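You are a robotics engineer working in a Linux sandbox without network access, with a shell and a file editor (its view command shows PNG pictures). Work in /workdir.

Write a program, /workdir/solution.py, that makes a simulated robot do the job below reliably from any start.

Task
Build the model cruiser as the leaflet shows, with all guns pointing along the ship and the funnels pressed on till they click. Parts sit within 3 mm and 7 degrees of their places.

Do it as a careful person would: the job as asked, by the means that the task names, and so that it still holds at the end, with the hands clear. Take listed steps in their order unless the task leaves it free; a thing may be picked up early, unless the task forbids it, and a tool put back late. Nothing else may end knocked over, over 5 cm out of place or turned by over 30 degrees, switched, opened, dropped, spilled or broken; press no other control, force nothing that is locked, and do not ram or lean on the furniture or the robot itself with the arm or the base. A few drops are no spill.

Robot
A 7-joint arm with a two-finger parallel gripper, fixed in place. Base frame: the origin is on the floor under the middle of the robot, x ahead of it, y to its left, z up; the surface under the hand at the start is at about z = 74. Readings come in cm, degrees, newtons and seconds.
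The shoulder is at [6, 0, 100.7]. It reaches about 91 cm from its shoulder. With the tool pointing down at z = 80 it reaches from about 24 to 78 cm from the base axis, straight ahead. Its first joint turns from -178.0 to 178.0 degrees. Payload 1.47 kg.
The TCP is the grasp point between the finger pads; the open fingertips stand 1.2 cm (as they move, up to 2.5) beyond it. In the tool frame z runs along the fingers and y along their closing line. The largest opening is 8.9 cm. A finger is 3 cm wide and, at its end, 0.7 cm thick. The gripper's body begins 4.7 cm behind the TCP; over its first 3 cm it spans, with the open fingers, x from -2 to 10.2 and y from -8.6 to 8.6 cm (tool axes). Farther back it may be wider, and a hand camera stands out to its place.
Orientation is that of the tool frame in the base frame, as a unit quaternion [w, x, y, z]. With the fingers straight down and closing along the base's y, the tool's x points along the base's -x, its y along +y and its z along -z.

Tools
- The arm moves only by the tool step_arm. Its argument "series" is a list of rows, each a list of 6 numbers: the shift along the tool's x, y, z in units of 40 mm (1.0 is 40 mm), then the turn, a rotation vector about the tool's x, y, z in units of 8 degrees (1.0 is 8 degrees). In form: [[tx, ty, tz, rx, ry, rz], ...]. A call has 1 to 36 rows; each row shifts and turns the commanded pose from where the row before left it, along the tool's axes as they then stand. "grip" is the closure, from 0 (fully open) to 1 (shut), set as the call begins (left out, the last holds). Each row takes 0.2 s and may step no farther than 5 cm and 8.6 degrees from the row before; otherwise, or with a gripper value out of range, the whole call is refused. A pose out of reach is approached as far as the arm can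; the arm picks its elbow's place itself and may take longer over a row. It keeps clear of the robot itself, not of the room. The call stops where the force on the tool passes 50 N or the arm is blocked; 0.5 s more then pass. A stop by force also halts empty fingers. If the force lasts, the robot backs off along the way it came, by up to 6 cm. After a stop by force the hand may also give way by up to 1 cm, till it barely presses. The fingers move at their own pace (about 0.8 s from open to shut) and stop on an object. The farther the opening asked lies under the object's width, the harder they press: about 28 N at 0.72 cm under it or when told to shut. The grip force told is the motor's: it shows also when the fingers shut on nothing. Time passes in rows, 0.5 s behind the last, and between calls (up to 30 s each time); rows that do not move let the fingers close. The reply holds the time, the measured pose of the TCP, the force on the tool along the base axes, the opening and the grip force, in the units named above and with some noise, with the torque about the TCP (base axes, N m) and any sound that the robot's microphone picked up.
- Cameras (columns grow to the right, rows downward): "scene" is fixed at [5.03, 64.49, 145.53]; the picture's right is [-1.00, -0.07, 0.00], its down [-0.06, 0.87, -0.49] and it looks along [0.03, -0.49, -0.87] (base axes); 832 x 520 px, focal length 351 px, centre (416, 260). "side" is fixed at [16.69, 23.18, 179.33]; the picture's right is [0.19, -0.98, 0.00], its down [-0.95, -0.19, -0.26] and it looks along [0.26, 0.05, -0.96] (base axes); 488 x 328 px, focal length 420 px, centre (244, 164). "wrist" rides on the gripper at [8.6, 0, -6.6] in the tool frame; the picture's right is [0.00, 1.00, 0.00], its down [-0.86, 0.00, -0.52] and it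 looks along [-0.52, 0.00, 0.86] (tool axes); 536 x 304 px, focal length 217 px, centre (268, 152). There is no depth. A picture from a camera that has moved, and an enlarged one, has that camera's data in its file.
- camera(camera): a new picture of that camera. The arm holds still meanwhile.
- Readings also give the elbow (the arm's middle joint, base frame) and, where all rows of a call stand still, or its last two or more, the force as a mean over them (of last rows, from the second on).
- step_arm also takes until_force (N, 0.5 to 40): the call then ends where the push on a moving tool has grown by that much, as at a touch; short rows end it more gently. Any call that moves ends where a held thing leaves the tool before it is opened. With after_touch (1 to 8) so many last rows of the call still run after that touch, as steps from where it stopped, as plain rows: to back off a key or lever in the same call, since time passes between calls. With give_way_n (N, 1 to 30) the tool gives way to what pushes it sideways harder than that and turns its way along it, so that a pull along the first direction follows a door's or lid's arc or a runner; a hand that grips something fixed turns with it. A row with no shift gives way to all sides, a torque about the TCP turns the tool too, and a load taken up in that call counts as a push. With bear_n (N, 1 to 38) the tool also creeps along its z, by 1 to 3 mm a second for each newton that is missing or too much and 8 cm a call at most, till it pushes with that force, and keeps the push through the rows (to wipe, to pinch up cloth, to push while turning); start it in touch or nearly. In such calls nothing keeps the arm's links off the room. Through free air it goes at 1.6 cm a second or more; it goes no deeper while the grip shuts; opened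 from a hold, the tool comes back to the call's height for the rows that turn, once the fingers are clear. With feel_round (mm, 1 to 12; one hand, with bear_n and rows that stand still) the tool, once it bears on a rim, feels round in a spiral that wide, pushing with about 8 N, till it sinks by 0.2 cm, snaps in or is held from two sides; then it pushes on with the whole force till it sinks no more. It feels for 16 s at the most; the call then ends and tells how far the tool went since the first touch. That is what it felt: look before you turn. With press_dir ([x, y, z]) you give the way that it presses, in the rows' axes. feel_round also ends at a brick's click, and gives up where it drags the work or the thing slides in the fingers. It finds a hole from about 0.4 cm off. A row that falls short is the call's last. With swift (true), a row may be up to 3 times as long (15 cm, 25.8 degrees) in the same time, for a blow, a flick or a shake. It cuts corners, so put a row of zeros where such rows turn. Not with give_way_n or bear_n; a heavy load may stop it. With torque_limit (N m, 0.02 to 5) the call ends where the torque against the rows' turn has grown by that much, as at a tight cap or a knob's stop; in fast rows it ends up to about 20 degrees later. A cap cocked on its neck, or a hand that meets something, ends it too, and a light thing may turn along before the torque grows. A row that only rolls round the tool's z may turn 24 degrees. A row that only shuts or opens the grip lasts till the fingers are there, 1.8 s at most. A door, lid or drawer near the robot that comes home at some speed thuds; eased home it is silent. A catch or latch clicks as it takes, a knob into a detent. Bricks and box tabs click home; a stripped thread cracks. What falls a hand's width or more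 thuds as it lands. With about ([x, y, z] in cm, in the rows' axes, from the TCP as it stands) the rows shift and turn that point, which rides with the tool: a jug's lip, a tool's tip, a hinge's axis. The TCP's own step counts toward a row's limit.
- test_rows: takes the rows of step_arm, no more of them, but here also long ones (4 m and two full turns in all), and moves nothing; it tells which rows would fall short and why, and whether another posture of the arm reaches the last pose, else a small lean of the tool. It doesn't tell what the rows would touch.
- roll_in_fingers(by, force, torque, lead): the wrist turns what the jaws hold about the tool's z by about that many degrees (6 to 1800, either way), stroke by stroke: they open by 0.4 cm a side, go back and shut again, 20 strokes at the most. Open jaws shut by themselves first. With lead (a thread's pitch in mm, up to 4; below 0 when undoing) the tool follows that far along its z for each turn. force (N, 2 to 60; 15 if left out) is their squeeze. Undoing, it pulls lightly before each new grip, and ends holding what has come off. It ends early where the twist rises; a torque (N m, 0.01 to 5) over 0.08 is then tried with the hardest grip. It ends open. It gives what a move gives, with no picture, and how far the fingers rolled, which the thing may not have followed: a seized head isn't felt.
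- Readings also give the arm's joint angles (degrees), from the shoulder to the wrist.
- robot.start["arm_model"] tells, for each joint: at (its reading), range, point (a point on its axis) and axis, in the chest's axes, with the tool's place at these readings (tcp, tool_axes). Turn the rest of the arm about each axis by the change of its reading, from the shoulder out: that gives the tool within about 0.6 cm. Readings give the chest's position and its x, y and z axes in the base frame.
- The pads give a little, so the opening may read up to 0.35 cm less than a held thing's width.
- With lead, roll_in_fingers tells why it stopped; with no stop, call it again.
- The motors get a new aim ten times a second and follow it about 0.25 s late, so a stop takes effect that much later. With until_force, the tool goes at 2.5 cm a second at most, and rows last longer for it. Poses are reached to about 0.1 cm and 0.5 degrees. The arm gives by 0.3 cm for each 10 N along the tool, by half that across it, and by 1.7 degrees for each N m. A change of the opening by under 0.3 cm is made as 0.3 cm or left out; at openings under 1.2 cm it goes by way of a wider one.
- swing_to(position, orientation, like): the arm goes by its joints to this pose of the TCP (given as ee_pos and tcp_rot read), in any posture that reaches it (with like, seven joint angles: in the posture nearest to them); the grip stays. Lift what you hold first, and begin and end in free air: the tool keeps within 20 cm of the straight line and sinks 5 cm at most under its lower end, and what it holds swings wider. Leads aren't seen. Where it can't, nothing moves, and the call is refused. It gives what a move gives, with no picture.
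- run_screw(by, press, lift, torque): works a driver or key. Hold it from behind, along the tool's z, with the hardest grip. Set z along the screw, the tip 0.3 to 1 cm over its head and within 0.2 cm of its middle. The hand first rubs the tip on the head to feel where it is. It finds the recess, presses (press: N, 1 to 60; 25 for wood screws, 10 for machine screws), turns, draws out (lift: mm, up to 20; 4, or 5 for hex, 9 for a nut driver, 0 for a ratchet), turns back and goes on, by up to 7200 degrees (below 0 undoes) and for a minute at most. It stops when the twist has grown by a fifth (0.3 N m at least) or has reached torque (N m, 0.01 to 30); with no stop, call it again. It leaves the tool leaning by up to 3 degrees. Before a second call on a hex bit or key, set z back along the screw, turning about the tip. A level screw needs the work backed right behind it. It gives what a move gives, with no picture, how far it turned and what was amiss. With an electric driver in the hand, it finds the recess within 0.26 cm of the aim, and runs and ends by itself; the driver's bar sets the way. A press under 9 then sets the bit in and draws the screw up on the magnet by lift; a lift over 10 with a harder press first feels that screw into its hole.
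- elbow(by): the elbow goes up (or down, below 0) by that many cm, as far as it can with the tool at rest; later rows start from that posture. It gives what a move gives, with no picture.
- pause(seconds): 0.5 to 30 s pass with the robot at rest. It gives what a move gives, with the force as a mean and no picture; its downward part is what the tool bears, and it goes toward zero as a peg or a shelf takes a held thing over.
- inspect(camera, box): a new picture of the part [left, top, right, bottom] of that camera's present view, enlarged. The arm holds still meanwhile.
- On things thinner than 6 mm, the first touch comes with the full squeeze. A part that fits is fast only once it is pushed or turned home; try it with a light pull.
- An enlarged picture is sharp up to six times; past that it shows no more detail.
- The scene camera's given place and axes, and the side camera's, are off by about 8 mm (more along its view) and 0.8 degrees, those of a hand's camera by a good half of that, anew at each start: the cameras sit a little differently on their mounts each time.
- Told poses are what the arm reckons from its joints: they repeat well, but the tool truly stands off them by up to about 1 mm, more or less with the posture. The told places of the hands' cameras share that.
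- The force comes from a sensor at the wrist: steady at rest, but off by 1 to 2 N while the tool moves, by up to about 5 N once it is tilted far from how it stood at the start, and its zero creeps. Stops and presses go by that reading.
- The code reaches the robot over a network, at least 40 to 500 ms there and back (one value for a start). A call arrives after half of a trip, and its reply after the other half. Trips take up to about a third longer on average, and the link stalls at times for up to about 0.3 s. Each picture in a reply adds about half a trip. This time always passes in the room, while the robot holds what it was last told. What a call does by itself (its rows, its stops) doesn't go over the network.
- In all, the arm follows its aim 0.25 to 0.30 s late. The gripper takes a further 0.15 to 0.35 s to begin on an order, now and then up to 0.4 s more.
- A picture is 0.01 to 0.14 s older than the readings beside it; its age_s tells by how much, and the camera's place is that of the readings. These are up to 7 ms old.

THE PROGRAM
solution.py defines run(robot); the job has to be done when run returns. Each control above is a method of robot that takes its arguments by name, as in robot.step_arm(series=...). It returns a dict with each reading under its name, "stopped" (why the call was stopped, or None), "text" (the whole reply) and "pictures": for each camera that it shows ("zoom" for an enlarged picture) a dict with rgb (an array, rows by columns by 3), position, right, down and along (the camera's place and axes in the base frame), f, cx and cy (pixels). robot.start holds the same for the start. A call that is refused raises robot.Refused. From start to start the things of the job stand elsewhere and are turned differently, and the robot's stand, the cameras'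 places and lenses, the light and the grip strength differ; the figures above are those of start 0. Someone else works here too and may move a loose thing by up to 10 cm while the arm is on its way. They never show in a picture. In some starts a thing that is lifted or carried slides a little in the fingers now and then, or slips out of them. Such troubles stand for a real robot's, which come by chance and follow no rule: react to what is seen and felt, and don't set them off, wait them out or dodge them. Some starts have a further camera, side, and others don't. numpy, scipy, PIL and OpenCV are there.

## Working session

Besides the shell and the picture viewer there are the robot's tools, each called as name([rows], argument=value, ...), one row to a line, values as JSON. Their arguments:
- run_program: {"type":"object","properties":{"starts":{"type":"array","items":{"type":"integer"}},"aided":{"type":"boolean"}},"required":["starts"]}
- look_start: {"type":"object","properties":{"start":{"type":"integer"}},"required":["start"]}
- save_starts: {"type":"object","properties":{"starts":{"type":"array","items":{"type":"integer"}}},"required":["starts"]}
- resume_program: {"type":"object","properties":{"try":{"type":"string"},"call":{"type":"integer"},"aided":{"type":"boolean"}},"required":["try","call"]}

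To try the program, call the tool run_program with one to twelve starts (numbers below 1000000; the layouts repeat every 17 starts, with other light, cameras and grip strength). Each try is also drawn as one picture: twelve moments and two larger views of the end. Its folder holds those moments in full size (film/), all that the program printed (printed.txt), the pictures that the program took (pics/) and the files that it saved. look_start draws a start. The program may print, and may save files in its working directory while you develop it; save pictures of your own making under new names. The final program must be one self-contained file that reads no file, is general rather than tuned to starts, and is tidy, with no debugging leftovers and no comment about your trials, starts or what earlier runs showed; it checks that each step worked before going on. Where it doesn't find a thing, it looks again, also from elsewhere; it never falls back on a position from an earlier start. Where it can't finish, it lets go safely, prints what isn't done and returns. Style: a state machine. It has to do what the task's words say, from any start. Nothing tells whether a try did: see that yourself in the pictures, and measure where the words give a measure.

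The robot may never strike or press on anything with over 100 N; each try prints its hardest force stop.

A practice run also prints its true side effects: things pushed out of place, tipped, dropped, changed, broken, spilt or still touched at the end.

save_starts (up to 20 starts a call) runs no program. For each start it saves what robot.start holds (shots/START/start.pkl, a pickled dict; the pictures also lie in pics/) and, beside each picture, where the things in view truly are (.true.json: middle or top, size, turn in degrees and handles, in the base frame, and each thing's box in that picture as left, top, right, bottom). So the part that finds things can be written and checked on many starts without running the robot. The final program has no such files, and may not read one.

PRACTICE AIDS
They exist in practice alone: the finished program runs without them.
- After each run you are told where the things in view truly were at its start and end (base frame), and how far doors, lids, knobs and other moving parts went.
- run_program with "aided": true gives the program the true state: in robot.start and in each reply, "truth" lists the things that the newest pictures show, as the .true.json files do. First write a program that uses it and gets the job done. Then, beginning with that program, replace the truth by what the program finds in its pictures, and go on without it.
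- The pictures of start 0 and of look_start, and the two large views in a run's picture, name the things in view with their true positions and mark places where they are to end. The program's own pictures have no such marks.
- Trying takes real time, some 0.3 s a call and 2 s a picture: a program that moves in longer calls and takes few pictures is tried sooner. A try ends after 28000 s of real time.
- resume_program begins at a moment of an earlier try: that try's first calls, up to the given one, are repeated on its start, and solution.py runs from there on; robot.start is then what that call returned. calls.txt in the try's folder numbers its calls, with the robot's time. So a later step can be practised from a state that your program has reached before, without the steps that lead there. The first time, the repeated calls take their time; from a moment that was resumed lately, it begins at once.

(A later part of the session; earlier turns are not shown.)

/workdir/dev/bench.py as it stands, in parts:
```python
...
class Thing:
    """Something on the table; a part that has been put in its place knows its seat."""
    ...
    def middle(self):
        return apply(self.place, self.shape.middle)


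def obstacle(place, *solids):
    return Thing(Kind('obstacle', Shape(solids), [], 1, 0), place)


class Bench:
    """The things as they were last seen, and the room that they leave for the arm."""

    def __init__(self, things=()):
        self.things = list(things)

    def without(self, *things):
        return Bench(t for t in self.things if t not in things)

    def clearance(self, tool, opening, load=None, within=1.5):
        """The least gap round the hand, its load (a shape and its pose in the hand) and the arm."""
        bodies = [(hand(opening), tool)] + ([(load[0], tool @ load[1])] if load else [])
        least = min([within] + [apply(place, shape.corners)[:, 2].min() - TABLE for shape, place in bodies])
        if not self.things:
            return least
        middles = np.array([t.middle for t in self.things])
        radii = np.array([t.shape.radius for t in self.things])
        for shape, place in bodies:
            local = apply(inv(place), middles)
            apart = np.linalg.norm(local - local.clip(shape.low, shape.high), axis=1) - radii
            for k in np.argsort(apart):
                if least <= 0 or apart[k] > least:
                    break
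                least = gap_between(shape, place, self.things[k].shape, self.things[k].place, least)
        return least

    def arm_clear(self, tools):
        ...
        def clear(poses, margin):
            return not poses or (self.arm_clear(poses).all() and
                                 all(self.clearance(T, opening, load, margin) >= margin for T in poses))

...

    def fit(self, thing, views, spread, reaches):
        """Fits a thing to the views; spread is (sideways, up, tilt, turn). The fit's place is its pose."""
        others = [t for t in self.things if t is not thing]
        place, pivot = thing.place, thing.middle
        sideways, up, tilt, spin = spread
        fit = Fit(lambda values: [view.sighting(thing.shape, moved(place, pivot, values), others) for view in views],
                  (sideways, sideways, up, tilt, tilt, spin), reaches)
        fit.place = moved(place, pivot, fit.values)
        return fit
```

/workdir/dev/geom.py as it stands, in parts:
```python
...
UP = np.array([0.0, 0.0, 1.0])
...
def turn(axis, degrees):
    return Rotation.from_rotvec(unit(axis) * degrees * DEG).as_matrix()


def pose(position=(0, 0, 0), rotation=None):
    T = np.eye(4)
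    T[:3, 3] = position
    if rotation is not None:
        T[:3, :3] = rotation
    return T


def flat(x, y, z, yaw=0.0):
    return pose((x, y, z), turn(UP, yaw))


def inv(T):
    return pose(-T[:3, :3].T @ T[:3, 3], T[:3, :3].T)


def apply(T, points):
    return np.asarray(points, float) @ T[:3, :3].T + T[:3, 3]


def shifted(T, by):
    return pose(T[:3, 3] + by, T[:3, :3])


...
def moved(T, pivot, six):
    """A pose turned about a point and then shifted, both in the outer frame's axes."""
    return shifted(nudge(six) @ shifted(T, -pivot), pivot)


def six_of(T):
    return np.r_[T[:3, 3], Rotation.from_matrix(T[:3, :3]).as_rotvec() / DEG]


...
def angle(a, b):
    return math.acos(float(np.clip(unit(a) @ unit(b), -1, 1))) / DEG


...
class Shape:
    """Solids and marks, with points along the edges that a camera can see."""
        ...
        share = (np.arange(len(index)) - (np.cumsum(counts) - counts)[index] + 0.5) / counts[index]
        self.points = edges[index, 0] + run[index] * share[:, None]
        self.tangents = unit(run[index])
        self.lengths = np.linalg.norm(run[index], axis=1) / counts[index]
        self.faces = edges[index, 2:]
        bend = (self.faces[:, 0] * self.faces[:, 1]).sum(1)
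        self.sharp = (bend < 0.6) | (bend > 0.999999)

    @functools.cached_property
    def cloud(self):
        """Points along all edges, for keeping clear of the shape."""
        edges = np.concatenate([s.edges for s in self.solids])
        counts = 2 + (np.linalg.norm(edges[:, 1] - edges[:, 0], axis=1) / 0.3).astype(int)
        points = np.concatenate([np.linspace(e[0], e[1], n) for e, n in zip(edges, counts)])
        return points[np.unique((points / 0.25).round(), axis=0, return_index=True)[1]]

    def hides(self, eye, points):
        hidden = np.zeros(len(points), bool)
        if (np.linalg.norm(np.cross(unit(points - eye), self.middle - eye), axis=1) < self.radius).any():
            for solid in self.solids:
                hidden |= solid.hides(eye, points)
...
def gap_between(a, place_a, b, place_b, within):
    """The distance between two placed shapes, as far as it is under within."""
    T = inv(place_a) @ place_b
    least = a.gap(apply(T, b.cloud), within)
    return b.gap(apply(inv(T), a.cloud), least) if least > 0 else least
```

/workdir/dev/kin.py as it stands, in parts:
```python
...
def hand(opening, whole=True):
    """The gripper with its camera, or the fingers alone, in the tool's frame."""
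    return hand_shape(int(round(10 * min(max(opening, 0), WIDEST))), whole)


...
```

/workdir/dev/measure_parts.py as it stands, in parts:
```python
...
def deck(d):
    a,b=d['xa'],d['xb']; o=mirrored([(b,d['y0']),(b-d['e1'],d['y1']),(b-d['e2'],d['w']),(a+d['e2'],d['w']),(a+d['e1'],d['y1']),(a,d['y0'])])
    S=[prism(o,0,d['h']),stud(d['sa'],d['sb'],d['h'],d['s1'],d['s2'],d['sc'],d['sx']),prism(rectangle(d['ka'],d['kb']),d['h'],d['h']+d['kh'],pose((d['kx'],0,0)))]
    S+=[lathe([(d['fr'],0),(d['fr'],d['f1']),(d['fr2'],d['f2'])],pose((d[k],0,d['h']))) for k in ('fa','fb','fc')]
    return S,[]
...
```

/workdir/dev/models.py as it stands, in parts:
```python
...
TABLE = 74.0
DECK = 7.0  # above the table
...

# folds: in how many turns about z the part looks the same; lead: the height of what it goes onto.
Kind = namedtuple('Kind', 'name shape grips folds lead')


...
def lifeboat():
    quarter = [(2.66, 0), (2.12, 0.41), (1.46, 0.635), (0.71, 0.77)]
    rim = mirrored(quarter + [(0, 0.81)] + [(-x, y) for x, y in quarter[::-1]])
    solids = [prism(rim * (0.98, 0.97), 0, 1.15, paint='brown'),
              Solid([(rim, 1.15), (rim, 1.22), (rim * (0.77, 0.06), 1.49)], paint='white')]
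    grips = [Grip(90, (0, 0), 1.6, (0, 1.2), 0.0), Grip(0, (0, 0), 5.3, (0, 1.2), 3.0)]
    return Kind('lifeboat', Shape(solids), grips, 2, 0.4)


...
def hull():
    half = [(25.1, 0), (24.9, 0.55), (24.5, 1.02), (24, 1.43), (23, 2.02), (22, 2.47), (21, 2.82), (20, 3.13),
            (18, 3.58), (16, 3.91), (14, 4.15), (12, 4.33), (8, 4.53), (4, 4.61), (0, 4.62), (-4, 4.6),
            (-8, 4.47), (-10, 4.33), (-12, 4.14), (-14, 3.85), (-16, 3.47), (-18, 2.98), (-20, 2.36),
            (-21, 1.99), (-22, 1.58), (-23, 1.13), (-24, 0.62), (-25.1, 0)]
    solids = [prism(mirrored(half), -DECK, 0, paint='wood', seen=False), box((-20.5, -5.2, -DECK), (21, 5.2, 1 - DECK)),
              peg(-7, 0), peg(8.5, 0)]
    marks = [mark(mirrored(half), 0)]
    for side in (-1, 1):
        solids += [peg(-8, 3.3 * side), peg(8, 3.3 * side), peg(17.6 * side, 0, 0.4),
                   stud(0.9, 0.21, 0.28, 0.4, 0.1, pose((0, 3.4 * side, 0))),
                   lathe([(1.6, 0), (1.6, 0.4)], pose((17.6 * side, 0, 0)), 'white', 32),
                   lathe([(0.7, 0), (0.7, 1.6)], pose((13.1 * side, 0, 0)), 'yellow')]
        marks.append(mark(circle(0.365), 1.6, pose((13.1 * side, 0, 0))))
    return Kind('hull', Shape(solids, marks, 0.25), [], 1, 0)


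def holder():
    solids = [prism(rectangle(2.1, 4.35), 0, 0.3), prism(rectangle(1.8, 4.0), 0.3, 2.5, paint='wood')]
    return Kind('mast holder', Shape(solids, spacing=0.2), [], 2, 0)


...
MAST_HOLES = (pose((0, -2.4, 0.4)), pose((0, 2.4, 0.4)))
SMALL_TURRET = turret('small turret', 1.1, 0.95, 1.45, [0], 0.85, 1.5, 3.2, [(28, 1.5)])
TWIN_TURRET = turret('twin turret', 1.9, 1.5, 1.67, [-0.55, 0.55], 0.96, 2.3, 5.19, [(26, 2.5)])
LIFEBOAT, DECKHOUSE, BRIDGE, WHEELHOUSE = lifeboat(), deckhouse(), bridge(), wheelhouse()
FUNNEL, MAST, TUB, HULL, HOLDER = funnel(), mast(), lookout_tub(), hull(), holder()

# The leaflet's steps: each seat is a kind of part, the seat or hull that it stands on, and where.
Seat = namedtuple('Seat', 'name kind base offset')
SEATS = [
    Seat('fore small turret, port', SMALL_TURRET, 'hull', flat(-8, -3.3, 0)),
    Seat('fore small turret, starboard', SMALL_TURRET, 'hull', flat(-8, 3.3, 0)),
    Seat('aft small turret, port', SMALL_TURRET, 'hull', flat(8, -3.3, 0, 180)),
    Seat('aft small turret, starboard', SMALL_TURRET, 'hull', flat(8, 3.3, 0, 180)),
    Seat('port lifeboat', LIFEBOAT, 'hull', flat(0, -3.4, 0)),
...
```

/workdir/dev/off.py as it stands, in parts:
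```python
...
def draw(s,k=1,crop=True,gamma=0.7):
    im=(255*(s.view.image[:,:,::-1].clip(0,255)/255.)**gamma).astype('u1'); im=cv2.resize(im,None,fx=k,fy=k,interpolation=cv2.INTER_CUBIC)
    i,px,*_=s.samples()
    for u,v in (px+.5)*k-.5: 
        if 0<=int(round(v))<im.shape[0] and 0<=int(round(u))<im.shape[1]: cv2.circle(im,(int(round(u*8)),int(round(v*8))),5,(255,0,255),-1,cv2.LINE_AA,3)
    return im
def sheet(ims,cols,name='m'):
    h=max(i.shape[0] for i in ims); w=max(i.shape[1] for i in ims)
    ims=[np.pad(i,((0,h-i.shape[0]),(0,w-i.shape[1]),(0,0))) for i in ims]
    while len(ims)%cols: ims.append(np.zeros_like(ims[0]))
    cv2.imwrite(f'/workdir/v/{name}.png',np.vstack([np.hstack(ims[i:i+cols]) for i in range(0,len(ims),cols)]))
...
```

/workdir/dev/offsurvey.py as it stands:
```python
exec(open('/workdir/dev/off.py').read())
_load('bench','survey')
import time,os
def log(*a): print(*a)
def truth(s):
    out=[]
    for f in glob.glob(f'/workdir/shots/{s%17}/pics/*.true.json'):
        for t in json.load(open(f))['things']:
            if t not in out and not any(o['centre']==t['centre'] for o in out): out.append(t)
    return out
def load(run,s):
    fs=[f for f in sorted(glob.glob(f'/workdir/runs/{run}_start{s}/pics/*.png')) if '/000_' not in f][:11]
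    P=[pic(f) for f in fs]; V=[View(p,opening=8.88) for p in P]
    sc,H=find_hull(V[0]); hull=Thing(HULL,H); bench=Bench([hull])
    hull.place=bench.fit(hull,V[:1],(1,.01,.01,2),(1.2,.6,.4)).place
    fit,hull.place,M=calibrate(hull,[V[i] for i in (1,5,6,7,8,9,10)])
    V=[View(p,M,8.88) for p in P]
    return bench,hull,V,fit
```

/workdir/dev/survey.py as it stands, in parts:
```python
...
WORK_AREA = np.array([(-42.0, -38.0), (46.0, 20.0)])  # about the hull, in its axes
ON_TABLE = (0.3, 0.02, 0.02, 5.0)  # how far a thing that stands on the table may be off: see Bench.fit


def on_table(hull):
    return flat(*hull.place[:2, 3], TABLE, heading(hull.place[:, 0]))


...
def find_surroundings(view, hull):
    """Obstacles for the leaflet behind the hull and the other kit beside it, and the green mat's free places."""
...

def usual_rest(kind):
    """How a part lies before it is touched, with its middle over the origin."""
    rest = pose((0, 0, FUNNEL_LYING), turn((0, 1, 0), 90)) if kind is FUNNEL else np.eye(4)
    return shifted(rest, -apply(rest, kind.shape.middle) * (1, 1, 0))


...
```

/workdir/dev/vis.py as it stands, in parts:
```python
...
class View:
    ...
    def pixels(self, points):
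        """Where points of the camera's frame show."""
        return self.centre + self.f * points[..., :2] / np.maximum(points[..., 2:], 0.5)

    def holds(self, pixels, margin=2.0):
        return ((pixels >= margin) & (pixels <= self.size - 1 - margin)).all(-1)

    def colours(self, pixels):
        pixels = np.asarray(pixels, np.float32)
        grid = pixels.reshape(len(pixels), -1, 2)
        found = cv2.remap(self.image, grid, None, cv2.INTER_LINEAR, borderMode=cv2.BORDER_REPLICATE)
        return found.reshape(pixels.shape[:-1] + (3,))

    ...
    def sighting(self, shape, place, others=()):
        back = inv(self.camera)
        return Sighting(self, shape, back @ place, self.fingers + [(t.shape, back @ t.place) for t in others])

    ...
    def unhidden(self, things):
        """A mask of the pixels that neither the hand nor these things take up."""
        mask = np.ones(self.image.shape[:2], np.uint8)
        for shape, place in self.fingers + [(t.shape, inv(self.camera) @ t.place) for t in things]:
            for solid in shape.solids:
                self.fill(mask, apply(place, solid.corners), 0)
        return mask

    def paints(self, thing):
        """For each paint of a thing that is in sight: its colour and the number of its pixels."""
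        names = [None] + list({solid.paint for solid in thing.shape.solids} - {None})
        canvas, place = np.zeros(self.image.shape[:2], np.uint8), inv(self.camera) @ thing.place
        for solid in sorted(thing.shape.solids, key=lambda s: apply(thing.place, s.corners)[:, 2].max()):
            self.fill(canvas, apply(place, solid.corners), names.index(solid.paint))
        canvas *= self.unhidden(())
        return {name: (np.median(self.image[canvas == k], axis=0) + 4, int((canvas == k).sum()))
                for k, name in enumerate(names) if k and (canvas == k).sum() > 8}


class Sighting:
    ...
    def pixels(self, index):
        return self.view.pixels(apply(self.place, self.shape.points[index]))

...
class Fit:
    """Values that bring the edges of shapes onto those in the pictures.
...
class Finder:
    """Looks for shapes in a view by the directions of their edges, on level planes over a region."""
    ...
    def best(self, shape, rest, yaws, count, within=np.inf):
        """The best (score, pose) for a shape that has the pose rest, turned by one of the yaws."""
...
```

```bash
cd /workdir && python3 - <<'EOF'
s=open('dev/survey.py').read()
i=s.index('def usual_rest(kind):')
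s=s[:i]+'''def rests(kind):
    """The poses in which a thing can lie on a level top with its middle over the origin; first as it is supplied."""
    turns = [np.eye(3), turn((0, 1, 0), 90), turn((1, 0, 0), 180), turn((1, 0, 0), 90), turn((1, 0, 0), -90)]
    if kind is FUNNEL:
        turns[:2] = turns[1::-1]
    found = []
    for rotation in turns[:{1: 5, 2: 4}.get(kind.folds, 3)]:
        corners = kind.shape.corners @ rotation.T
        size = np.ptp(corners, axis=0)
        if size[2] < 2.3 * size[:2].min():
            found.append(pose(-(rotation @ kind.shape.middle) * (1, 1, 0) - UP * corners[:, 2].min(), rotation))
    return found[:1] if kind is HOLDER else found


def turns_for(kind, rest):
    """Yaws that are close enough for no edge of the thing to slip between them."""
    radius = np.linalg.norm(apply(rest, kind.shape.corners)[:, :2], axis=1).max()
    span = 360 / kind.folds if abs(rest[2, 2]) > 0.99 else 360
    return np.linspace(0, span, int(math.ceil(span * radius / 28)), endpoint=False)


def finders_for(views, frame, area, scale, known):
    """A finder for each view, over as much of the area (in that frame) as the view shows."""
    finders = []
    grid = np.stack(np.meshgrid(*np.linspace(*area, 60).T, 0.0), -1).reshape(-1, 3)
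    for view in views:
        shown = grid[view.shows(apply(frame, grid)), :2]
        if len(shown) > 20:
            finders.append(Finder(view, frame, shown.min(0) - 2, shown.max(0) + 2, scale, known))
    return finders


def candidates(bench, finders, kind, poses, count, spread):
    """(score, thing) for the likeliest places of a kind of thing, each fitted to the views that show it."""
    hits, things, result = [], [], []
    for finder, rest in itertools.product(finders, poses):
        for score, place in finder.best(kind.shape, rest, turns_for(kind, rest), count + 3):
            hits.append((score * (0.3 + bench.likeness(Thing(kind, place), [finder.view])), Thing(kind, place)))
    for _, thing in sorted(hits, key=lambda hit: -hit[0]):
        if len(things) < count and all(np.abs(thing.middle - t.middle).max() > 0.7
                                       or angle(thing.place[2, :3], t.place[2, :3]) > 20 for t in things):
            things.append(thing)
    views = list({id(f.view): f.view for f in finders}.values())
    for thing in things:
        showing = [view for view in views if view.shows(thing.middle, -40)]
        fits = [bench.fit(Thing(kind, moved(thing.place, thing.middle, (0, 0, 0, 0, 0, half_turn))), showing,
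                          spread, (0.4, 0.25, 0.15)) for half_turn in (0, 180)]
        fit = max(fits, key=lambda f: f.score)
        result.append((fit.score, Thing(kind, fit.place)))
    return result


def find_things(bench, views, wanted, tumbled=False):
    """Adds to the bench as many of the wanted kinds as show clearly; tumbled ones may lie anyhow, also on the deck."""
    def accept(found):
        for score, thing in sorted(found, key=lambda hit: -hit[0]):
            log('  cand', thing.kind.name, score, thing.middle, thing.place[2, :3])  #DEV
            if score > CLEARLY and thing.kind in wanted and not bench.overlaps(thing):
                wanted.remove(thing.kind)
                bench.things.append(thing)
                log('   found')  #DEV

    wanted, frame = list(wanted), on_table(bench.hull)
    for large in (True, False):
        kinds = [kind for kind in KINDS if kind in wanted and (kind in (DECKHOUSE, HOLDER)) == large]
        finders = finders_for(views, frame, WORK_AREA, 8.0 if tumbled else 6.0, bench.things) if kinds else []
        if tumbled and kinds:
            finders += finders_for(views, shifted(frame, DECK * UP), DECK_AREA, 8.0,
                                   [t for t in bench.things if t is not bench.hull])
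        accept([hit for kind in kinds for hit in candidates(
            bench, finders, kind, rests(kind)[:5 if tumbled else int(kind is not MAST)],
            wanted.count(kind) + (7 if tumbled else 3), ANYHOW if tumbled else ON_TABLE)])
        for holder, hole in itertools.product(bench.of_kind(HOLDER), MAST_HOLES) if large and MAST in wanted else ():
            fit = bench.fit(Thing(MAST, holder.place @ hole), views, IN_HOLDER, (0.8, 0.4, 0.2))
            accept([(fit.score, Thing(MAST, fit.place))])


'''
s=s.replace('''ON_TABLE = (0.3, 0.02, 0.02, 5.0)  # how far a thing that stands on the table may be off: see Bench.fit
''','''DECK_AREA = np.array([(-25.0, -5.0), (25.0, 5.0)])
CLEARLY = 0.42  # the least score of a fit that counts as the thing being there

# How far a thing may be off its supposed pose: sideways, up, tilt and turn.
ON_TABLE = (0.3, 0.06, 0.3, 5.0)
IN_HOLDER = (0.2, 0.05, 2.0, 0.1)
ANYHOW = (0.4, 0.3, 8.0, 8.0)
''')
open('dev/survey.py','w').write(s)

s=open('dev/vis.py').read()
s=s.replace('''    def colours(self, pixels):''','''    def shows(self, points, margin=2.0):
        points = apply(inv(self.camera), points)
        return self.holds(self.pixels(points), margin) & (points[..., 2] > 2)

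    def colours(self, pixels):''')
s=s.replace('''    def paints(self, thing):''','''    @functools.cached_property
    def past_hand(self):
        return self.unhidden(())

    def paints(self, thing):''').replace("canvas *= self.unhidden(())","canvas *= self.past_hand")
open('dev/vis.py','w').write(s)

s=open('dev/models.py').read()
s=s.replace(", paint='brown'","")
s=s.replace('''# folds: in how many turns about z the part looks the same; lead: the height of what it goes onto.
Kind = namedtuple('Kind', 'name shape grips folds lead')
''','''# The paints as logarithms against white: lightness, red over green and blue over green.
PAINTS = {'white': (-0.05, 0.0, -0.02), 'grey': (-0.6, 0.02, 0.02), 'wood': (-0.45, 0.24, -0.37),
          'yellow': (-0.8, 0.36, -0.95), 'black': (-1.7, 0.05, 0.05)}


class Kind:
    """A sort of thing. folds: in how many turns about z it looks the same; lead: the height of what it goes onto."""

    def __init__(self, name, shape, grips=(), folds=1, lead=0.0):
        self.name, self.shape, self.grips, self.folds, self.lead = name, shape, grips, folds, lead
''')
s=s.replace("Shape(solids, marks, 0.25), [], 1, 0)","Shape(solids, marks, 0.25))").replace("Shape(solids, spacing=0.2), [], 2, 0)","Shape(solids, spacing=0.2), folds=2)")
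s=s.replace('''
# The leaflet's steps''','''KINDS = (SMALL_TURRET, LIFEBOAT, TWIN_TURRET, DECKHOUSE, BRIDGE, WHEELHOUSE, FUNNEL, MAST, TUB, HOLDER)

# The leaflet's steps''')
open('dev/models.py','w').write(s)

s=open('dev/bench.py').read()
s=s.replace("Kind('obstacle', Shape(solids), [], 1, 0)","Kind('obstacle', Shape(solids))")
s=s.replace('''    def __init__(self, things=()):
        self.things = list(things)

    def without(self, *things):
        return Bench(t for t in self.things if t not in things)

    def clearance(self, tool, opening, load=None, within=1.5):
        """The least gap round the hand, its load (a shape and its pose in the hand) and the arm."""
        bodies = [(hand(opening), tool)] + ([(load[0], tool @ load[1])] if load else [])
        least = min([within] + [apply(place, shape.corners)[:, 2].min() - TABLE for shape, place in bodies])
        if not self.things:
            return least
        middles = np.array([t.middle for t in self.things])
        radii = np.array([t.shape.radius for t in self.things])
        for shape, place in bodies:
            local = apply(inv(place), middles)
            apart = np.linalg.norm(local - local.clip(shape.low, shape.high), axis=1) - radii
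            for k in np.argsort(apart):
                if least <= 0 or apart[k] > least:
                    break
                least = gap_between(shape, place, self.things[k].shape, self.things[k].place, least)
        return least
''','''    def __init__(self, things=(), white=None):
        self.things, self.white = list(things), white

    def without(self, *things):
        return Bench((t for t in self.things if t not in things), self.white)

    def plus(self, *things):
        return Bench(self.things + list(things), self.white)

    def of_kind(self, kind):
        return [t for t in self.things if t.kind is kind]

    @property
    def hull(self):
        return self.of_kind(HULL)[0]

    def gap(self, shape, place, within):
        """The distance of a placed shape from the nearest thing, as far as it is under within."""
        local = apply(inv(place), np.reshape([t.middle for t in self.things], (-1, 3)))
        apart = np.linalg.norm(local - local.clip(shape.low, shape.high), axis=1) - [t.shape.radius for t in self.things]
        for k in np.argsort(apart):
            if within <= 0 or apart[k] > within:
                break
            within = gap_between(shape, place, self.things[k].shape, self.things[k].place, within)
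        return within

    def overlaps(self, thing):
        """Whether another loose part or a part of the ship already takes up this thing's room."""
        core = apply(thing.place, (thing.shape.cloud + thing.shape.middle) / 2)
        return any(t.shape.gap(apply(inv(t.place), core), 0.1) < -0.05 for t in self.things
                   if t.kind.grips or t.kind is HOLDER and thing.kind is not MAST)

    def clearance(self, tool, opening, load=None, within=1.5):
        """The least gap round the hand and its load (a shape and its pose in the hand)."""
        for shape, place in [(hand(opening), tool)] + ([(load[0], tool @ load[1])] if load else []):
            within = self.gap(shape, place, min(within, apply(place, shape.corners)[:, 2].min() - TABLE))
        return within
''')
i=s.index('    def fit(self, thing')
s=s[:i]+'''    def likeness(self, thing, views):
        """How well, from 0 to 1, the colours where a thing would show agree with its paints."""
        agreements, weights = [1.0], [1e-6]
        for view in views if self.white is not None else ():
            for paint, (colour, count) in view.paints(thing).items():
                red, green, blue = np.log(colour / self.white)
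                off = np.subtract(((red + green + blue) / 3, red - green, blue - green), PAINTS[paint])
                agreements.append(math.exp(-0.5 * np.sum((off / (0.5, 0.2, 0.25)) ** 2)))
                weights.append(math.sqrt(count))
        return float(np.average(agreements, weights=weights))

    def fit(self, thing, views, spread, reaches):
        """Fits a thing to the views; spread is (sideways, up, tilt, turn). The fit has a place and a score."""
        others = [t for t in self.things if t is not thing]
        place, pivot = thing.place, thing.middle
        sideways, up, tilt, spin = spread
        fit = Fit(lambda values: [view.sighting(thing.shape, moved(place, pivot, values), others) for view in views],
                  (sideways, sideways, up, tilt, tilt, spin), reaches)
        fit.place = moved(place, pivot, fit.values)
        fit.score = fit.match * (0.4 + 0.6 * self.likeness(Thing(thing.kind, fit.place), views))
        return fit


'''
open('dev/bench.py','w').write(s)
EOF
cat > /tmp/t4.py <<'EOF'
exec(open('/workdir/dev/offsurvey.py').read())
L=[]
def log(*a): L.append(a)
for s in map(int,sys.argv[1:]):
    t0=time.time(); L.clear()
    bench,hull,V,m=load('013',s)
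    R=[v.paints(hull) for v in V[1:]]
    bench.white=np.median([r['white'][0] for r in R if 'white' in r and r['white'][1]>300],0)
    obs,spots=find_surroundings(V[0],hull); bench.things+=obs
    find_things(bench,V[1:7],[x.kind for x in SEATS]+[HOLDER])
    T=truth(s); print('==',s,'%.0fs'%(time.time()-t0),len([t for t in bench.things if t.kind.grips]))
    acc={};rej={}
    for i,l in enumerate(L):
        if l[0]=='  cand': (acc if i+1<len(L) and L[i+1][0]=='   found' else rej).setdefault(l[1],[]).append(round(l[2],2))
    for k in acc:
        E=[]
        for th in bench.things:
            if th.kind.name==k:
                c=[t for t in T if t['name']==k]
                if c: E.append(round(min(np.linalg.norm(np.array(t['centre'][:2])-th.middle[:2]) for t in c),2))
        print('  ',k,acc[k],rej.get(k,[])[:2],'err',*E)
    for k in (FUNNEL,MAST):
        for th in bench.of_kind(k)[:2]:
            for v in V[1:7]:
                if v.shows(th.middle,25):
                    for p,(c,n) in v.paints(th).items():
                        l=np.log(c/bench.white); print('      ',k.name,p,n,np.round([l.mean(),l[0]-l[1],l[2]-l[1]],2),end='')
                    print(); break
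    pickle.dump(([(t.kind.name,t.place) for t in bench.things if t not in obs],spots),open(f'/tmp/bench{s}.pkl','wb'))
EOF
(python3 /tmp/t4.py 17 18 19 20 > /tmp/a.txt 2>&1 &  python3 /tmp/t4.py 21 22 23 24 25 > /tmp/b.txt 2>&1; wait); cat /tmp/a.txt /tmp/b.txt
```

```text
== 17 10s 17
   mast holder [0.82] [0.58, 0.55] err
   deckhouse [0.75] [0.54, 0.52] err 0.06
   mast [0.47, 0.55] [] err 0.06 0.06
   lifeboat [0.88, 0.78] [0.17, 0.16] err 0.09 0.0
   wheelhouse [0.79] [0.42, 0.34] err 0.05
   funnel [0.77, 0.72, 0.71] [0.51, 0.43] err
   small turret [0.69, 0.66, 0.63] [0.47, 0.45] err 0.09 0.04 0.04
   twin turret [0.65, 0.65] [0.25, 0.24] err 0.06 0.01
   bridge [0.63] [0.38, 0.21] err 0.02
   lookout tub [0.58, 0.5] [0.55, 0.44] err 0.04 0.03
       funnel yellow 1303 [-0.55  0.32 -0.9 ]       funnel black 454 [-1.62  0.03 -0.12]
       funnel yellow 1354 [-0.66  0.37 -0.91]       funnel black 467 [-1.5   0.02 -0.07]
       mast yellow 115 [-0.71  0.35 -0.61]       mast black 72 [-0.96  0.32 -0.36]
       mast yellow 243 [-0.81  0.41 -0.73]       mast black 128 [-1.55  0.01 -0.33]
== 18 11s 18
   mast holder [0.86] [0.45, 0.44] err
   deckhouse [0.77] [0.59, 0.55] err 0.08
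   mast [0.61, 0.67] [] err 0.04 0.07
   lifeboat [0.91, 0.89] [0.24, 0.22] err 0.07 0.08
   wheelhouse [0.85] [0.38, 0.35] err 0.03
   funnel [0.8, 0.75, 0.74] [0.54, 0.48] err
   small turret [0.75, 0.75, 0.69, 0.61] [0.51, 0.46] err 0.02 0.05 0.06 0.26
   twin turret [0.72, 0.71] [0.35, 0.32] err 0.09 0.06
   lookout tub [0.65, 0.63] [0.57, 0.56] err 0.05 0.03
   bridge [0.64] [0.24, 0.22] err 0.05
       funnel yellow 1411 [-0.63  0.29 -0.95]       funnel black 448 [-1.5  -0.01 -0.09]
       funnel yellow 1274 [-0.53  0.28 -0.9 ]       funnel black 484 [-1.68  0.06 -0.13]
       mast yellow 284 [-1.07  0.37 -0.8 ]       mast black 139 [-1.75  0.02 -0.35]
       mast yellow 335 [-0.96  0.31 -0.83]       mast black 171 [-1.81  0.1  -0.2 ]
== 19 12s 17
   deckhouse [0.77] [0.59, 0.52] err 0.05
   mast holder [0.69] [0.46, 0.41] err
   mast [0.57] [0.41] err 0.09
   lifeboat [0.91, 0.85] [0.21, 0.19] err 0.01 0.08
   wheelhouse [0.88] [0.39, 0.39] err 0.06
   funnel [0.8, 0.77, 0.73] [0.47, 0.44] err
   small turret [0.79, 0.79, 0.69, 0.68] [0.54, 0.49] err 0.04 0.02 0.05 0.11
   twin turret [0.74, 0.72] [0.3, 0.23] err 0.08 0.08
   bridge [0.71] [0.25, 0.25] err 0.05
   lookout tub [0.6, 0.58] [0.58, 0.45] err 0.03 0.02
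       funnel yellow 1176 [-0.72  0.35 -0.97]       funnel black 368 [-1.72  0.   -0.04]
       funnel yellow 1171 [-0.6   0.32 -0.95]       funnel black 529 [-1.85 -0.06 -0.1 ]
       mast yellow 290 [-0.97  0.37 -0.78]       mast black 147 [-1.76 -0.02 -0.31]
== 20 11s 18
   deckhouse [0.73] [0.57, 0.51] err 0.13
   mast holder [0.73] [0.49, 0.45] err
   mast [0.48, 0.52] [] err 0.19 0.19
   lifeboat [0.84, 0.82] [0.24, 0.22] err 0.13 0.18
   small turret [0.82, 0.74, 0.74, 0.63] [0.65, 0.45] err 0.08 0.15 0.21 0.13
   wheelhouse [0.82] [0.43, 0.4] err 0.08
   bridge [0.75] [0.34, 0.2] err 0.07
   twin turret [0.74, 0.61] [0.25, 0.14] err 0.22 0.08
   funnel [0.7, 0.69, 0.67] [0.49, 0.47] err
   lookout tub [0.63, 0.54] [0.57, 0.55] err 0.08 0.09
       funnel yellow 1568 [-0.67  0.4  -0.96]       funnel black 659 [-1.19  0.25 -0.31]
       funnel yellow 1233 [-0.68  0.4  -1.  ]       funnel black 345 [-1.58  0.18 -0.1 ]
       mast yellow 193 [-0.88  0.44 -0.72]       mast black 109 [-1.4   0.35 -0.5 ]
       mast yellow 268 [-1.14  0.51 -0.83]       mast black 134 [-1.79  0.5  -0.45]
== 21 11s 18
   mast holder [0.8] [0.45, 0.41] err
   deckhouse [0.74] [0.58, 0.51] err 0.12
   mast [0.56, 0.56] [] err 0.1 0.12
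   lifeboat [0.88, 0.83] [0.18, 0.18] err 0.09 0.11
   wheelhouse [0.83] [0.42, 0.38] err 0.08
   small turret [0.82, 0.74, 0.66, 0.65] [0.62, 0.43] err 0.0 0.13 0.04 0.15
   twin turret [0.73, 0.67] [0.26, 0.23] err 0.08 0.07
   bridge [0.71] [0.25, 0.22] err 0.17
   funnel [0.68, 0.68, 0.65] [0.48, 0.43] err
   lookout tub [0.59, 0.55] [0.58, 0.46] err 0.1 0.16
       funnel yellow 1481 [-0.56  0.27 -0.86]       funnel black 401 [-1.57  0.03 -0.11]
       funnel yellow 1498 [-0.67  0.32 -0.97]       funnel black 383 [-1.65  0.05 -0.09]
       mast yellow 93 [-0.7   0.27 -0.66]       mast black 66 [-1.    0.22 -0.41]
       mast yellow 522 [-1.15  0.3  -0.79]       mast black 122 [-1.86 -0.07 -0.44]
== 22 11s 18
   mast holder [0.85] [0.45, 0.45] err
   deckhouse [0.7] [0.56, 0.53] err 0.4
   mast [0.48, 0.52] [] err 0.22 0.18
   lifeboat [0.85, 0.61] [0.15, 0.15] err 0.43 0.51
   twin turret [0.7, 0.67] [0.41, 0.16] err 0.44 0.46
   funnel [0.7, 0.54, 0.53] [0.39, 0.32] err
   wheelhouse [0.65] [0.43, 0.34] err 0.43
   small turret [0.62, 0.61, 0.6, 0.57] [0.51, 0.48] err 0.44 0.38 0.41 0.48
   bridge [0.58] [0.24, 0.22] err 0.41
   lookout tub [0.56, 0.52] [0.55, 0.44] err 0.45 0.45
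       funnel yellow 1525 [-0.75  0.3  -0.91]       funnel black 424 [-1.62  0.11 -0.07]
       funnel yellow 1443 [-0.41  0.25 -0.89]       funnel black 433 [-1.43  0.01 -0.06]
       mast yellow 164 [-0.97  0.36 -0.73]       mast black 92 [-1.37  0.27 -0.52]
       mast yellow 203 [-0.98  0.37 -0.74]       mast black 105 [-1.45  0.28 -0.55]
== 23 13s 18
   mast holder [0.81] [0.46, 0.42] err
   deckhouse [0.69] [0.52, 0.47] err 0.15
   mast [0.53, 0.48] [] err 0.13 0.19
   lifeboat [0.82, 0.59] [0.18, 0.15] err 0.23 0.15
   funnel [0.82, 0.76, 0.73] [0.53, 0.51] err
   wheelhouse [0.78] [0.35, 0.33] err 0.17
   small turret [0.74, 0.73, 0.65, 0.59] [0.56, 0.51] err 0.23 0.14 0.19 0.12
   twin turret [0.69, 0.68] [0.47, 0.19] err 0.23 0.21
   bridge [0.58] [0.21, 0.18] err 0.14
   lookout tub [0.47, 0.44] [0.44, 0.43] err 0.14 0.15
       funnel yellow 1248 [-0.57  0.36 -0.96]       funnel black 452 [-1.56  0.09 -0.05]
       funnel yellow 1289 [-0.67  0.37 -0.99]       funnel black 384 [-1.55 -0.01 -0.15]
       mast yellow 528 [-1.07  0.37 -0.69]       mast black 261 [-1.73 -0.1  -0.29]
       mast yellow 410 [-1.15  0.38 -0.74]       mast black 213 [-1.76 -0.1  -0.39]
== 24 14s 18
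   mast holder [0.86] [0.48, 0.45] err
   deckhouse [0.76] [0.58, 0.53] err 0.1
   mast [0.57, 0.57] [] err 0.15 0.15
   lifeboat [0.9, 0.85] [0.15, 0.15] err 0.13 0.04
   funnel [0.79, 0.77, 0.59] [0.47, 0.42] err
   wheelhouse [0.77] [0.39, 0.26] err 0.1
   twin turret [0.75, 0.59] [0.15, 0.14] err 0.07 0.1
   small turret [0.75, 0.71, 0.71, 0.68] [0.59, 0.55] err 0.05 0.1 0.09 0.16
   bridge [0.68] [0.26, 0.23] err 0.15
   lookout tub [0.64, 0.56] [0.46, 0.45] err 0.1 0.08
       funnel yellow 1170 [-0.56  0.32 -0.94]       funnel black 432 [-1.62  0.04 -0.1 ]
       funnel yellow 1557 [-0.72  0.33 -0.94]       funnel black 488 [-1.71  0.11 -0.06]
       mast yellow 273 [-1.16  0.35 -0.66]       mast black 135 [-1.65  0.33 -0.57]
       mast yellow 312 [-1.06  0.35 -0.78]       mast black 166 [-1.61  0.34 -0.49]
== 25 11s 17
   deckhouse [0.79] [0.6, 0.56] err 0.08
   mast holder [0.79] [0.51, 0.47] err
   mast [0.51] [0.4] err 0.1
   lifeboat [0.92, 0.62] [0.21, 0.2] err 0.17 0.13
   wheelhouse [0.9] [0.38, 0.31] err 0.13
   small turret [0.82, 0.81, 0.78, 0.65] [0.53, 0.51] err 0.12 0.09 0.1 0.15
   funnel [0.78, 0.72, 0.59] [0.51, 0.49] err
   twin turret [0.76, 0.65] [0.46, 0.31] err 0.16 0.15
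   lookout tub [0.66, 0.58] [0.54, 0.48] err 0.05 0.15
   bridge [0.66] [0.27, 0.27] err 0.08
       funnel yellow 1519 [-0.87  0.38 -0.93]       funnel black 543 [-1.34  0.12 -0.23]
       funnel yellow 1416 [-0.61  0.33 -0.96]       funnel black 624 [-1.12  0.08 -0.26]
       mast yellow 188 [-0.98  0.37 -0.75]       mast black 90 [-1.66  0.45 -0.49]
```

```bash
cd /workdir && cat > /tmp/t5.py <<'EOF'
exec(open('/workdir/dev/offsurvey.py').read())
ims=[]
def crop(v,th,k=6,r=32):
    s=v.sighting(th.shape,th.place); im=draw(s,k); raw=cv2.resize((255*(v.image[:,:,::-1].clip(0,255)/255.)**.7).astype('u1'),None,fx=k,fy=k,interpolation=cv2.INTER_CUBIC)
    u,w=(v.pixels(apply(inv(v.camera),th.middle))*k).astype(int)
    return [cv2.getRectSubPix(x,(2*r*k//2*1,2*r*k//2*1),(float(u),float(w))) for x in (raw,im)]
for s in (17,23):
    bench,hull,V,m=load('013',s)
    for t in truth(s):
        k={'lookout tub':TUB,'small turret':SMALL_TURRET}.get(t['name'])
        if k is TUB or (k and t['centre'][1]>65 and s==17):
            th=Thing(k,flat(*t['centre'][:2],TABLE,t['yaw'])@rests(k)[0])
            for v in V[1:7]:
                if v.shows(th.middle,10):
                    f=bench.fit(th,[v],ON_TABLE,(.4,.25,.15)); print(s,t['name'],f.match,f.values)
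                    ims+=crop(v,Thing(k,f.place),5,64)
sheet(ims[:16],4)
EOF
python3 /tmp/t5.py
cat > /tmp/t6.py <<'EOF'
exec(open('/workdir/dev/offsurvey.py').read())
for s in (22,23,17):
    bench,hull,V,m=load('013',s)
    M=inv(V[0].told)@V[0].camera
    print(s,m,six_of(M),six_of(hull.place),truth(s)[0]['centre'],V[0].f,V[0].centre)
    for v in V:
        f=bench.fit(hull,[v],(1,1,1,1),(.6,.3,.15,.08)); print('   %.2f'%f.match,f.values)
EOF
python3 /tmp/t6.py
```

```text
17 small turret 0.6797872903067241 [ 0.057  0.015 -0.002  0.003  0.002 -0.428]
17 lookout tub 0.49195138493071494 [ 0.002 -0.015  0.003 -0.001 -0.006  0.026]
17 lookout tub 0.5678429787649816 [ 0.023  0.014  0.003 -0.009  0.005 -0.113]
17 lookout tub 0.5857881566190338 [ 0.011  0.039  0.004  0.011 -0.028 -0.091]
17 lookout tub 0.5984701602584176 [-0.005  0.043  0.005  0.018  0.01   0.148]
23 lookout tub 0.49974774386422355 [-0.002 -0.169  0.007 -0.022 -0.014  0.055]
23 lookout tub 0.6108124275120833 [-0.129 -0.105  0.005  0.002  0.017 -0.036]
23 lookout tub 0.5559432526364784 [-0.139 -0.205  0.005 -0.011  0.019 -0.055]
23 lookout tub 0.545782472624005 [ 0.046 -0.126  0.002  0.017 -0.009  0.068]
22 0.8020384317867228 [ 0.273  0.509 -0.593  0.707 -0.64  -0.16 ] [ 51.404  49.035  80.935  -0.     -0.    -44.989] [51.3, 48.8, 78.3] 216.8 [267.5 151.5]
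   0.90 [0.009 0.131 0.054 0.277 0.163 0.007]
   0.96 [-0.041  0.157 -0.149  0.601 -0.311  0.086]
   0.00 [0. 0. 0. 0. 0. 0.]
   0.00 [0. 0. 0. 0. 0. 0.]
   0.00 [0. 0. 0. 0. 0. 0.]
   0.96 [ 0.111 -0.039  0.098  0.502 -0.047 -0.208]
   0.92 [ 0.018 -0.012 -0.035  0.709 -0.205 -0.115]
   0.95 [-0.046  0.041  0.106  0.083 -1.026 -0.111]
   0.94 [ 0.12  -0.021 -0.208 -0.411 -1.003 -0.234]
   0.97 [ 0.058 -0.044 -0.063 -0.079 -0.023 -0.011]
   0.90 [-0.036  0.023  0.002 -0.203 -0.202 -0.02 ]
23 0.8617487487333996 [ 0.267 -0.237  0.139  0.123 -0.099  0.052] [ 51.823  52.557  80.995  -0.     -0.    -46.681] [51.9, 52.7, 78.3] 216.8 [267.5 151.5]
   0.87 [ 0.006 -0.041  0.185 -0.296  0.315 -0.019]
   0.94 [ 0.02   0.004  0.146 -0.073  0.03  -0.008]
   0.00 [0. 0. 0. 0. 0. 0.]
   0.00 [0. 0. 0. 0. 0. 0.]
   0.00 [0. 0. 0. 0. 0. 0.]
   0.92 [-0.035  0.018  0.138 -0.075  0.307 -0.017]
   0.89 [-0.008 -0.011  0.064 -0.228  0.092 -0.017]
   0.92 [ 0.005 -0.017 -0.019 -0.095  0.206  0.031]
   0.88 [-0.048  0.019  0.051  0.146  0.324  0.159]
   0.82 [-0.337 -0.002  0.396  0.36   0.737  0.604]
   0.86 [ 0.04  -0.039 -0.022 -0.127 -0.105 -0.123]
17 0.9087594963889645 [ 0.37  -0.026  0.398  0.075  0.054 -0.102] [ 47.241  46.634  81.019  -0.      0.    -45.335] [47.2, 46.6, 78.3] 216.8 [267.5 151.5]
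   0.89 [ 0.005 -0.002  0.124 -0.135  0.18   0.015]
   0.94 [-0.024  0.012  0.068 -0.044 -0.091  0.029]
   0.00 [0. 0. 0. 0. 0. 0.]
   0.00 [0. 0. 0. 0. 0. 0.]
   0.00 [0. 0. 0. 0. 0. 0.]
   0.94 [-0.008  0.01   0.039  0.067  0.133 -0.009]
   0.91 [ 0.003  0.006 -0.007 -0.128 -0.004  0.014]
   0.93 [-0.001  0.019 -0.021 -0.03   0.031  0.032]
   0.92 [ 0.003 -0.028  0.029 -0.084 -0.028 -0.02 ]
   0.94 [-0.005  0.002  0.038  0.213 -0.016  0.049]
   0.87 [ 0.038  0.    -0.007  0.153 -0.38  -0.003]
```

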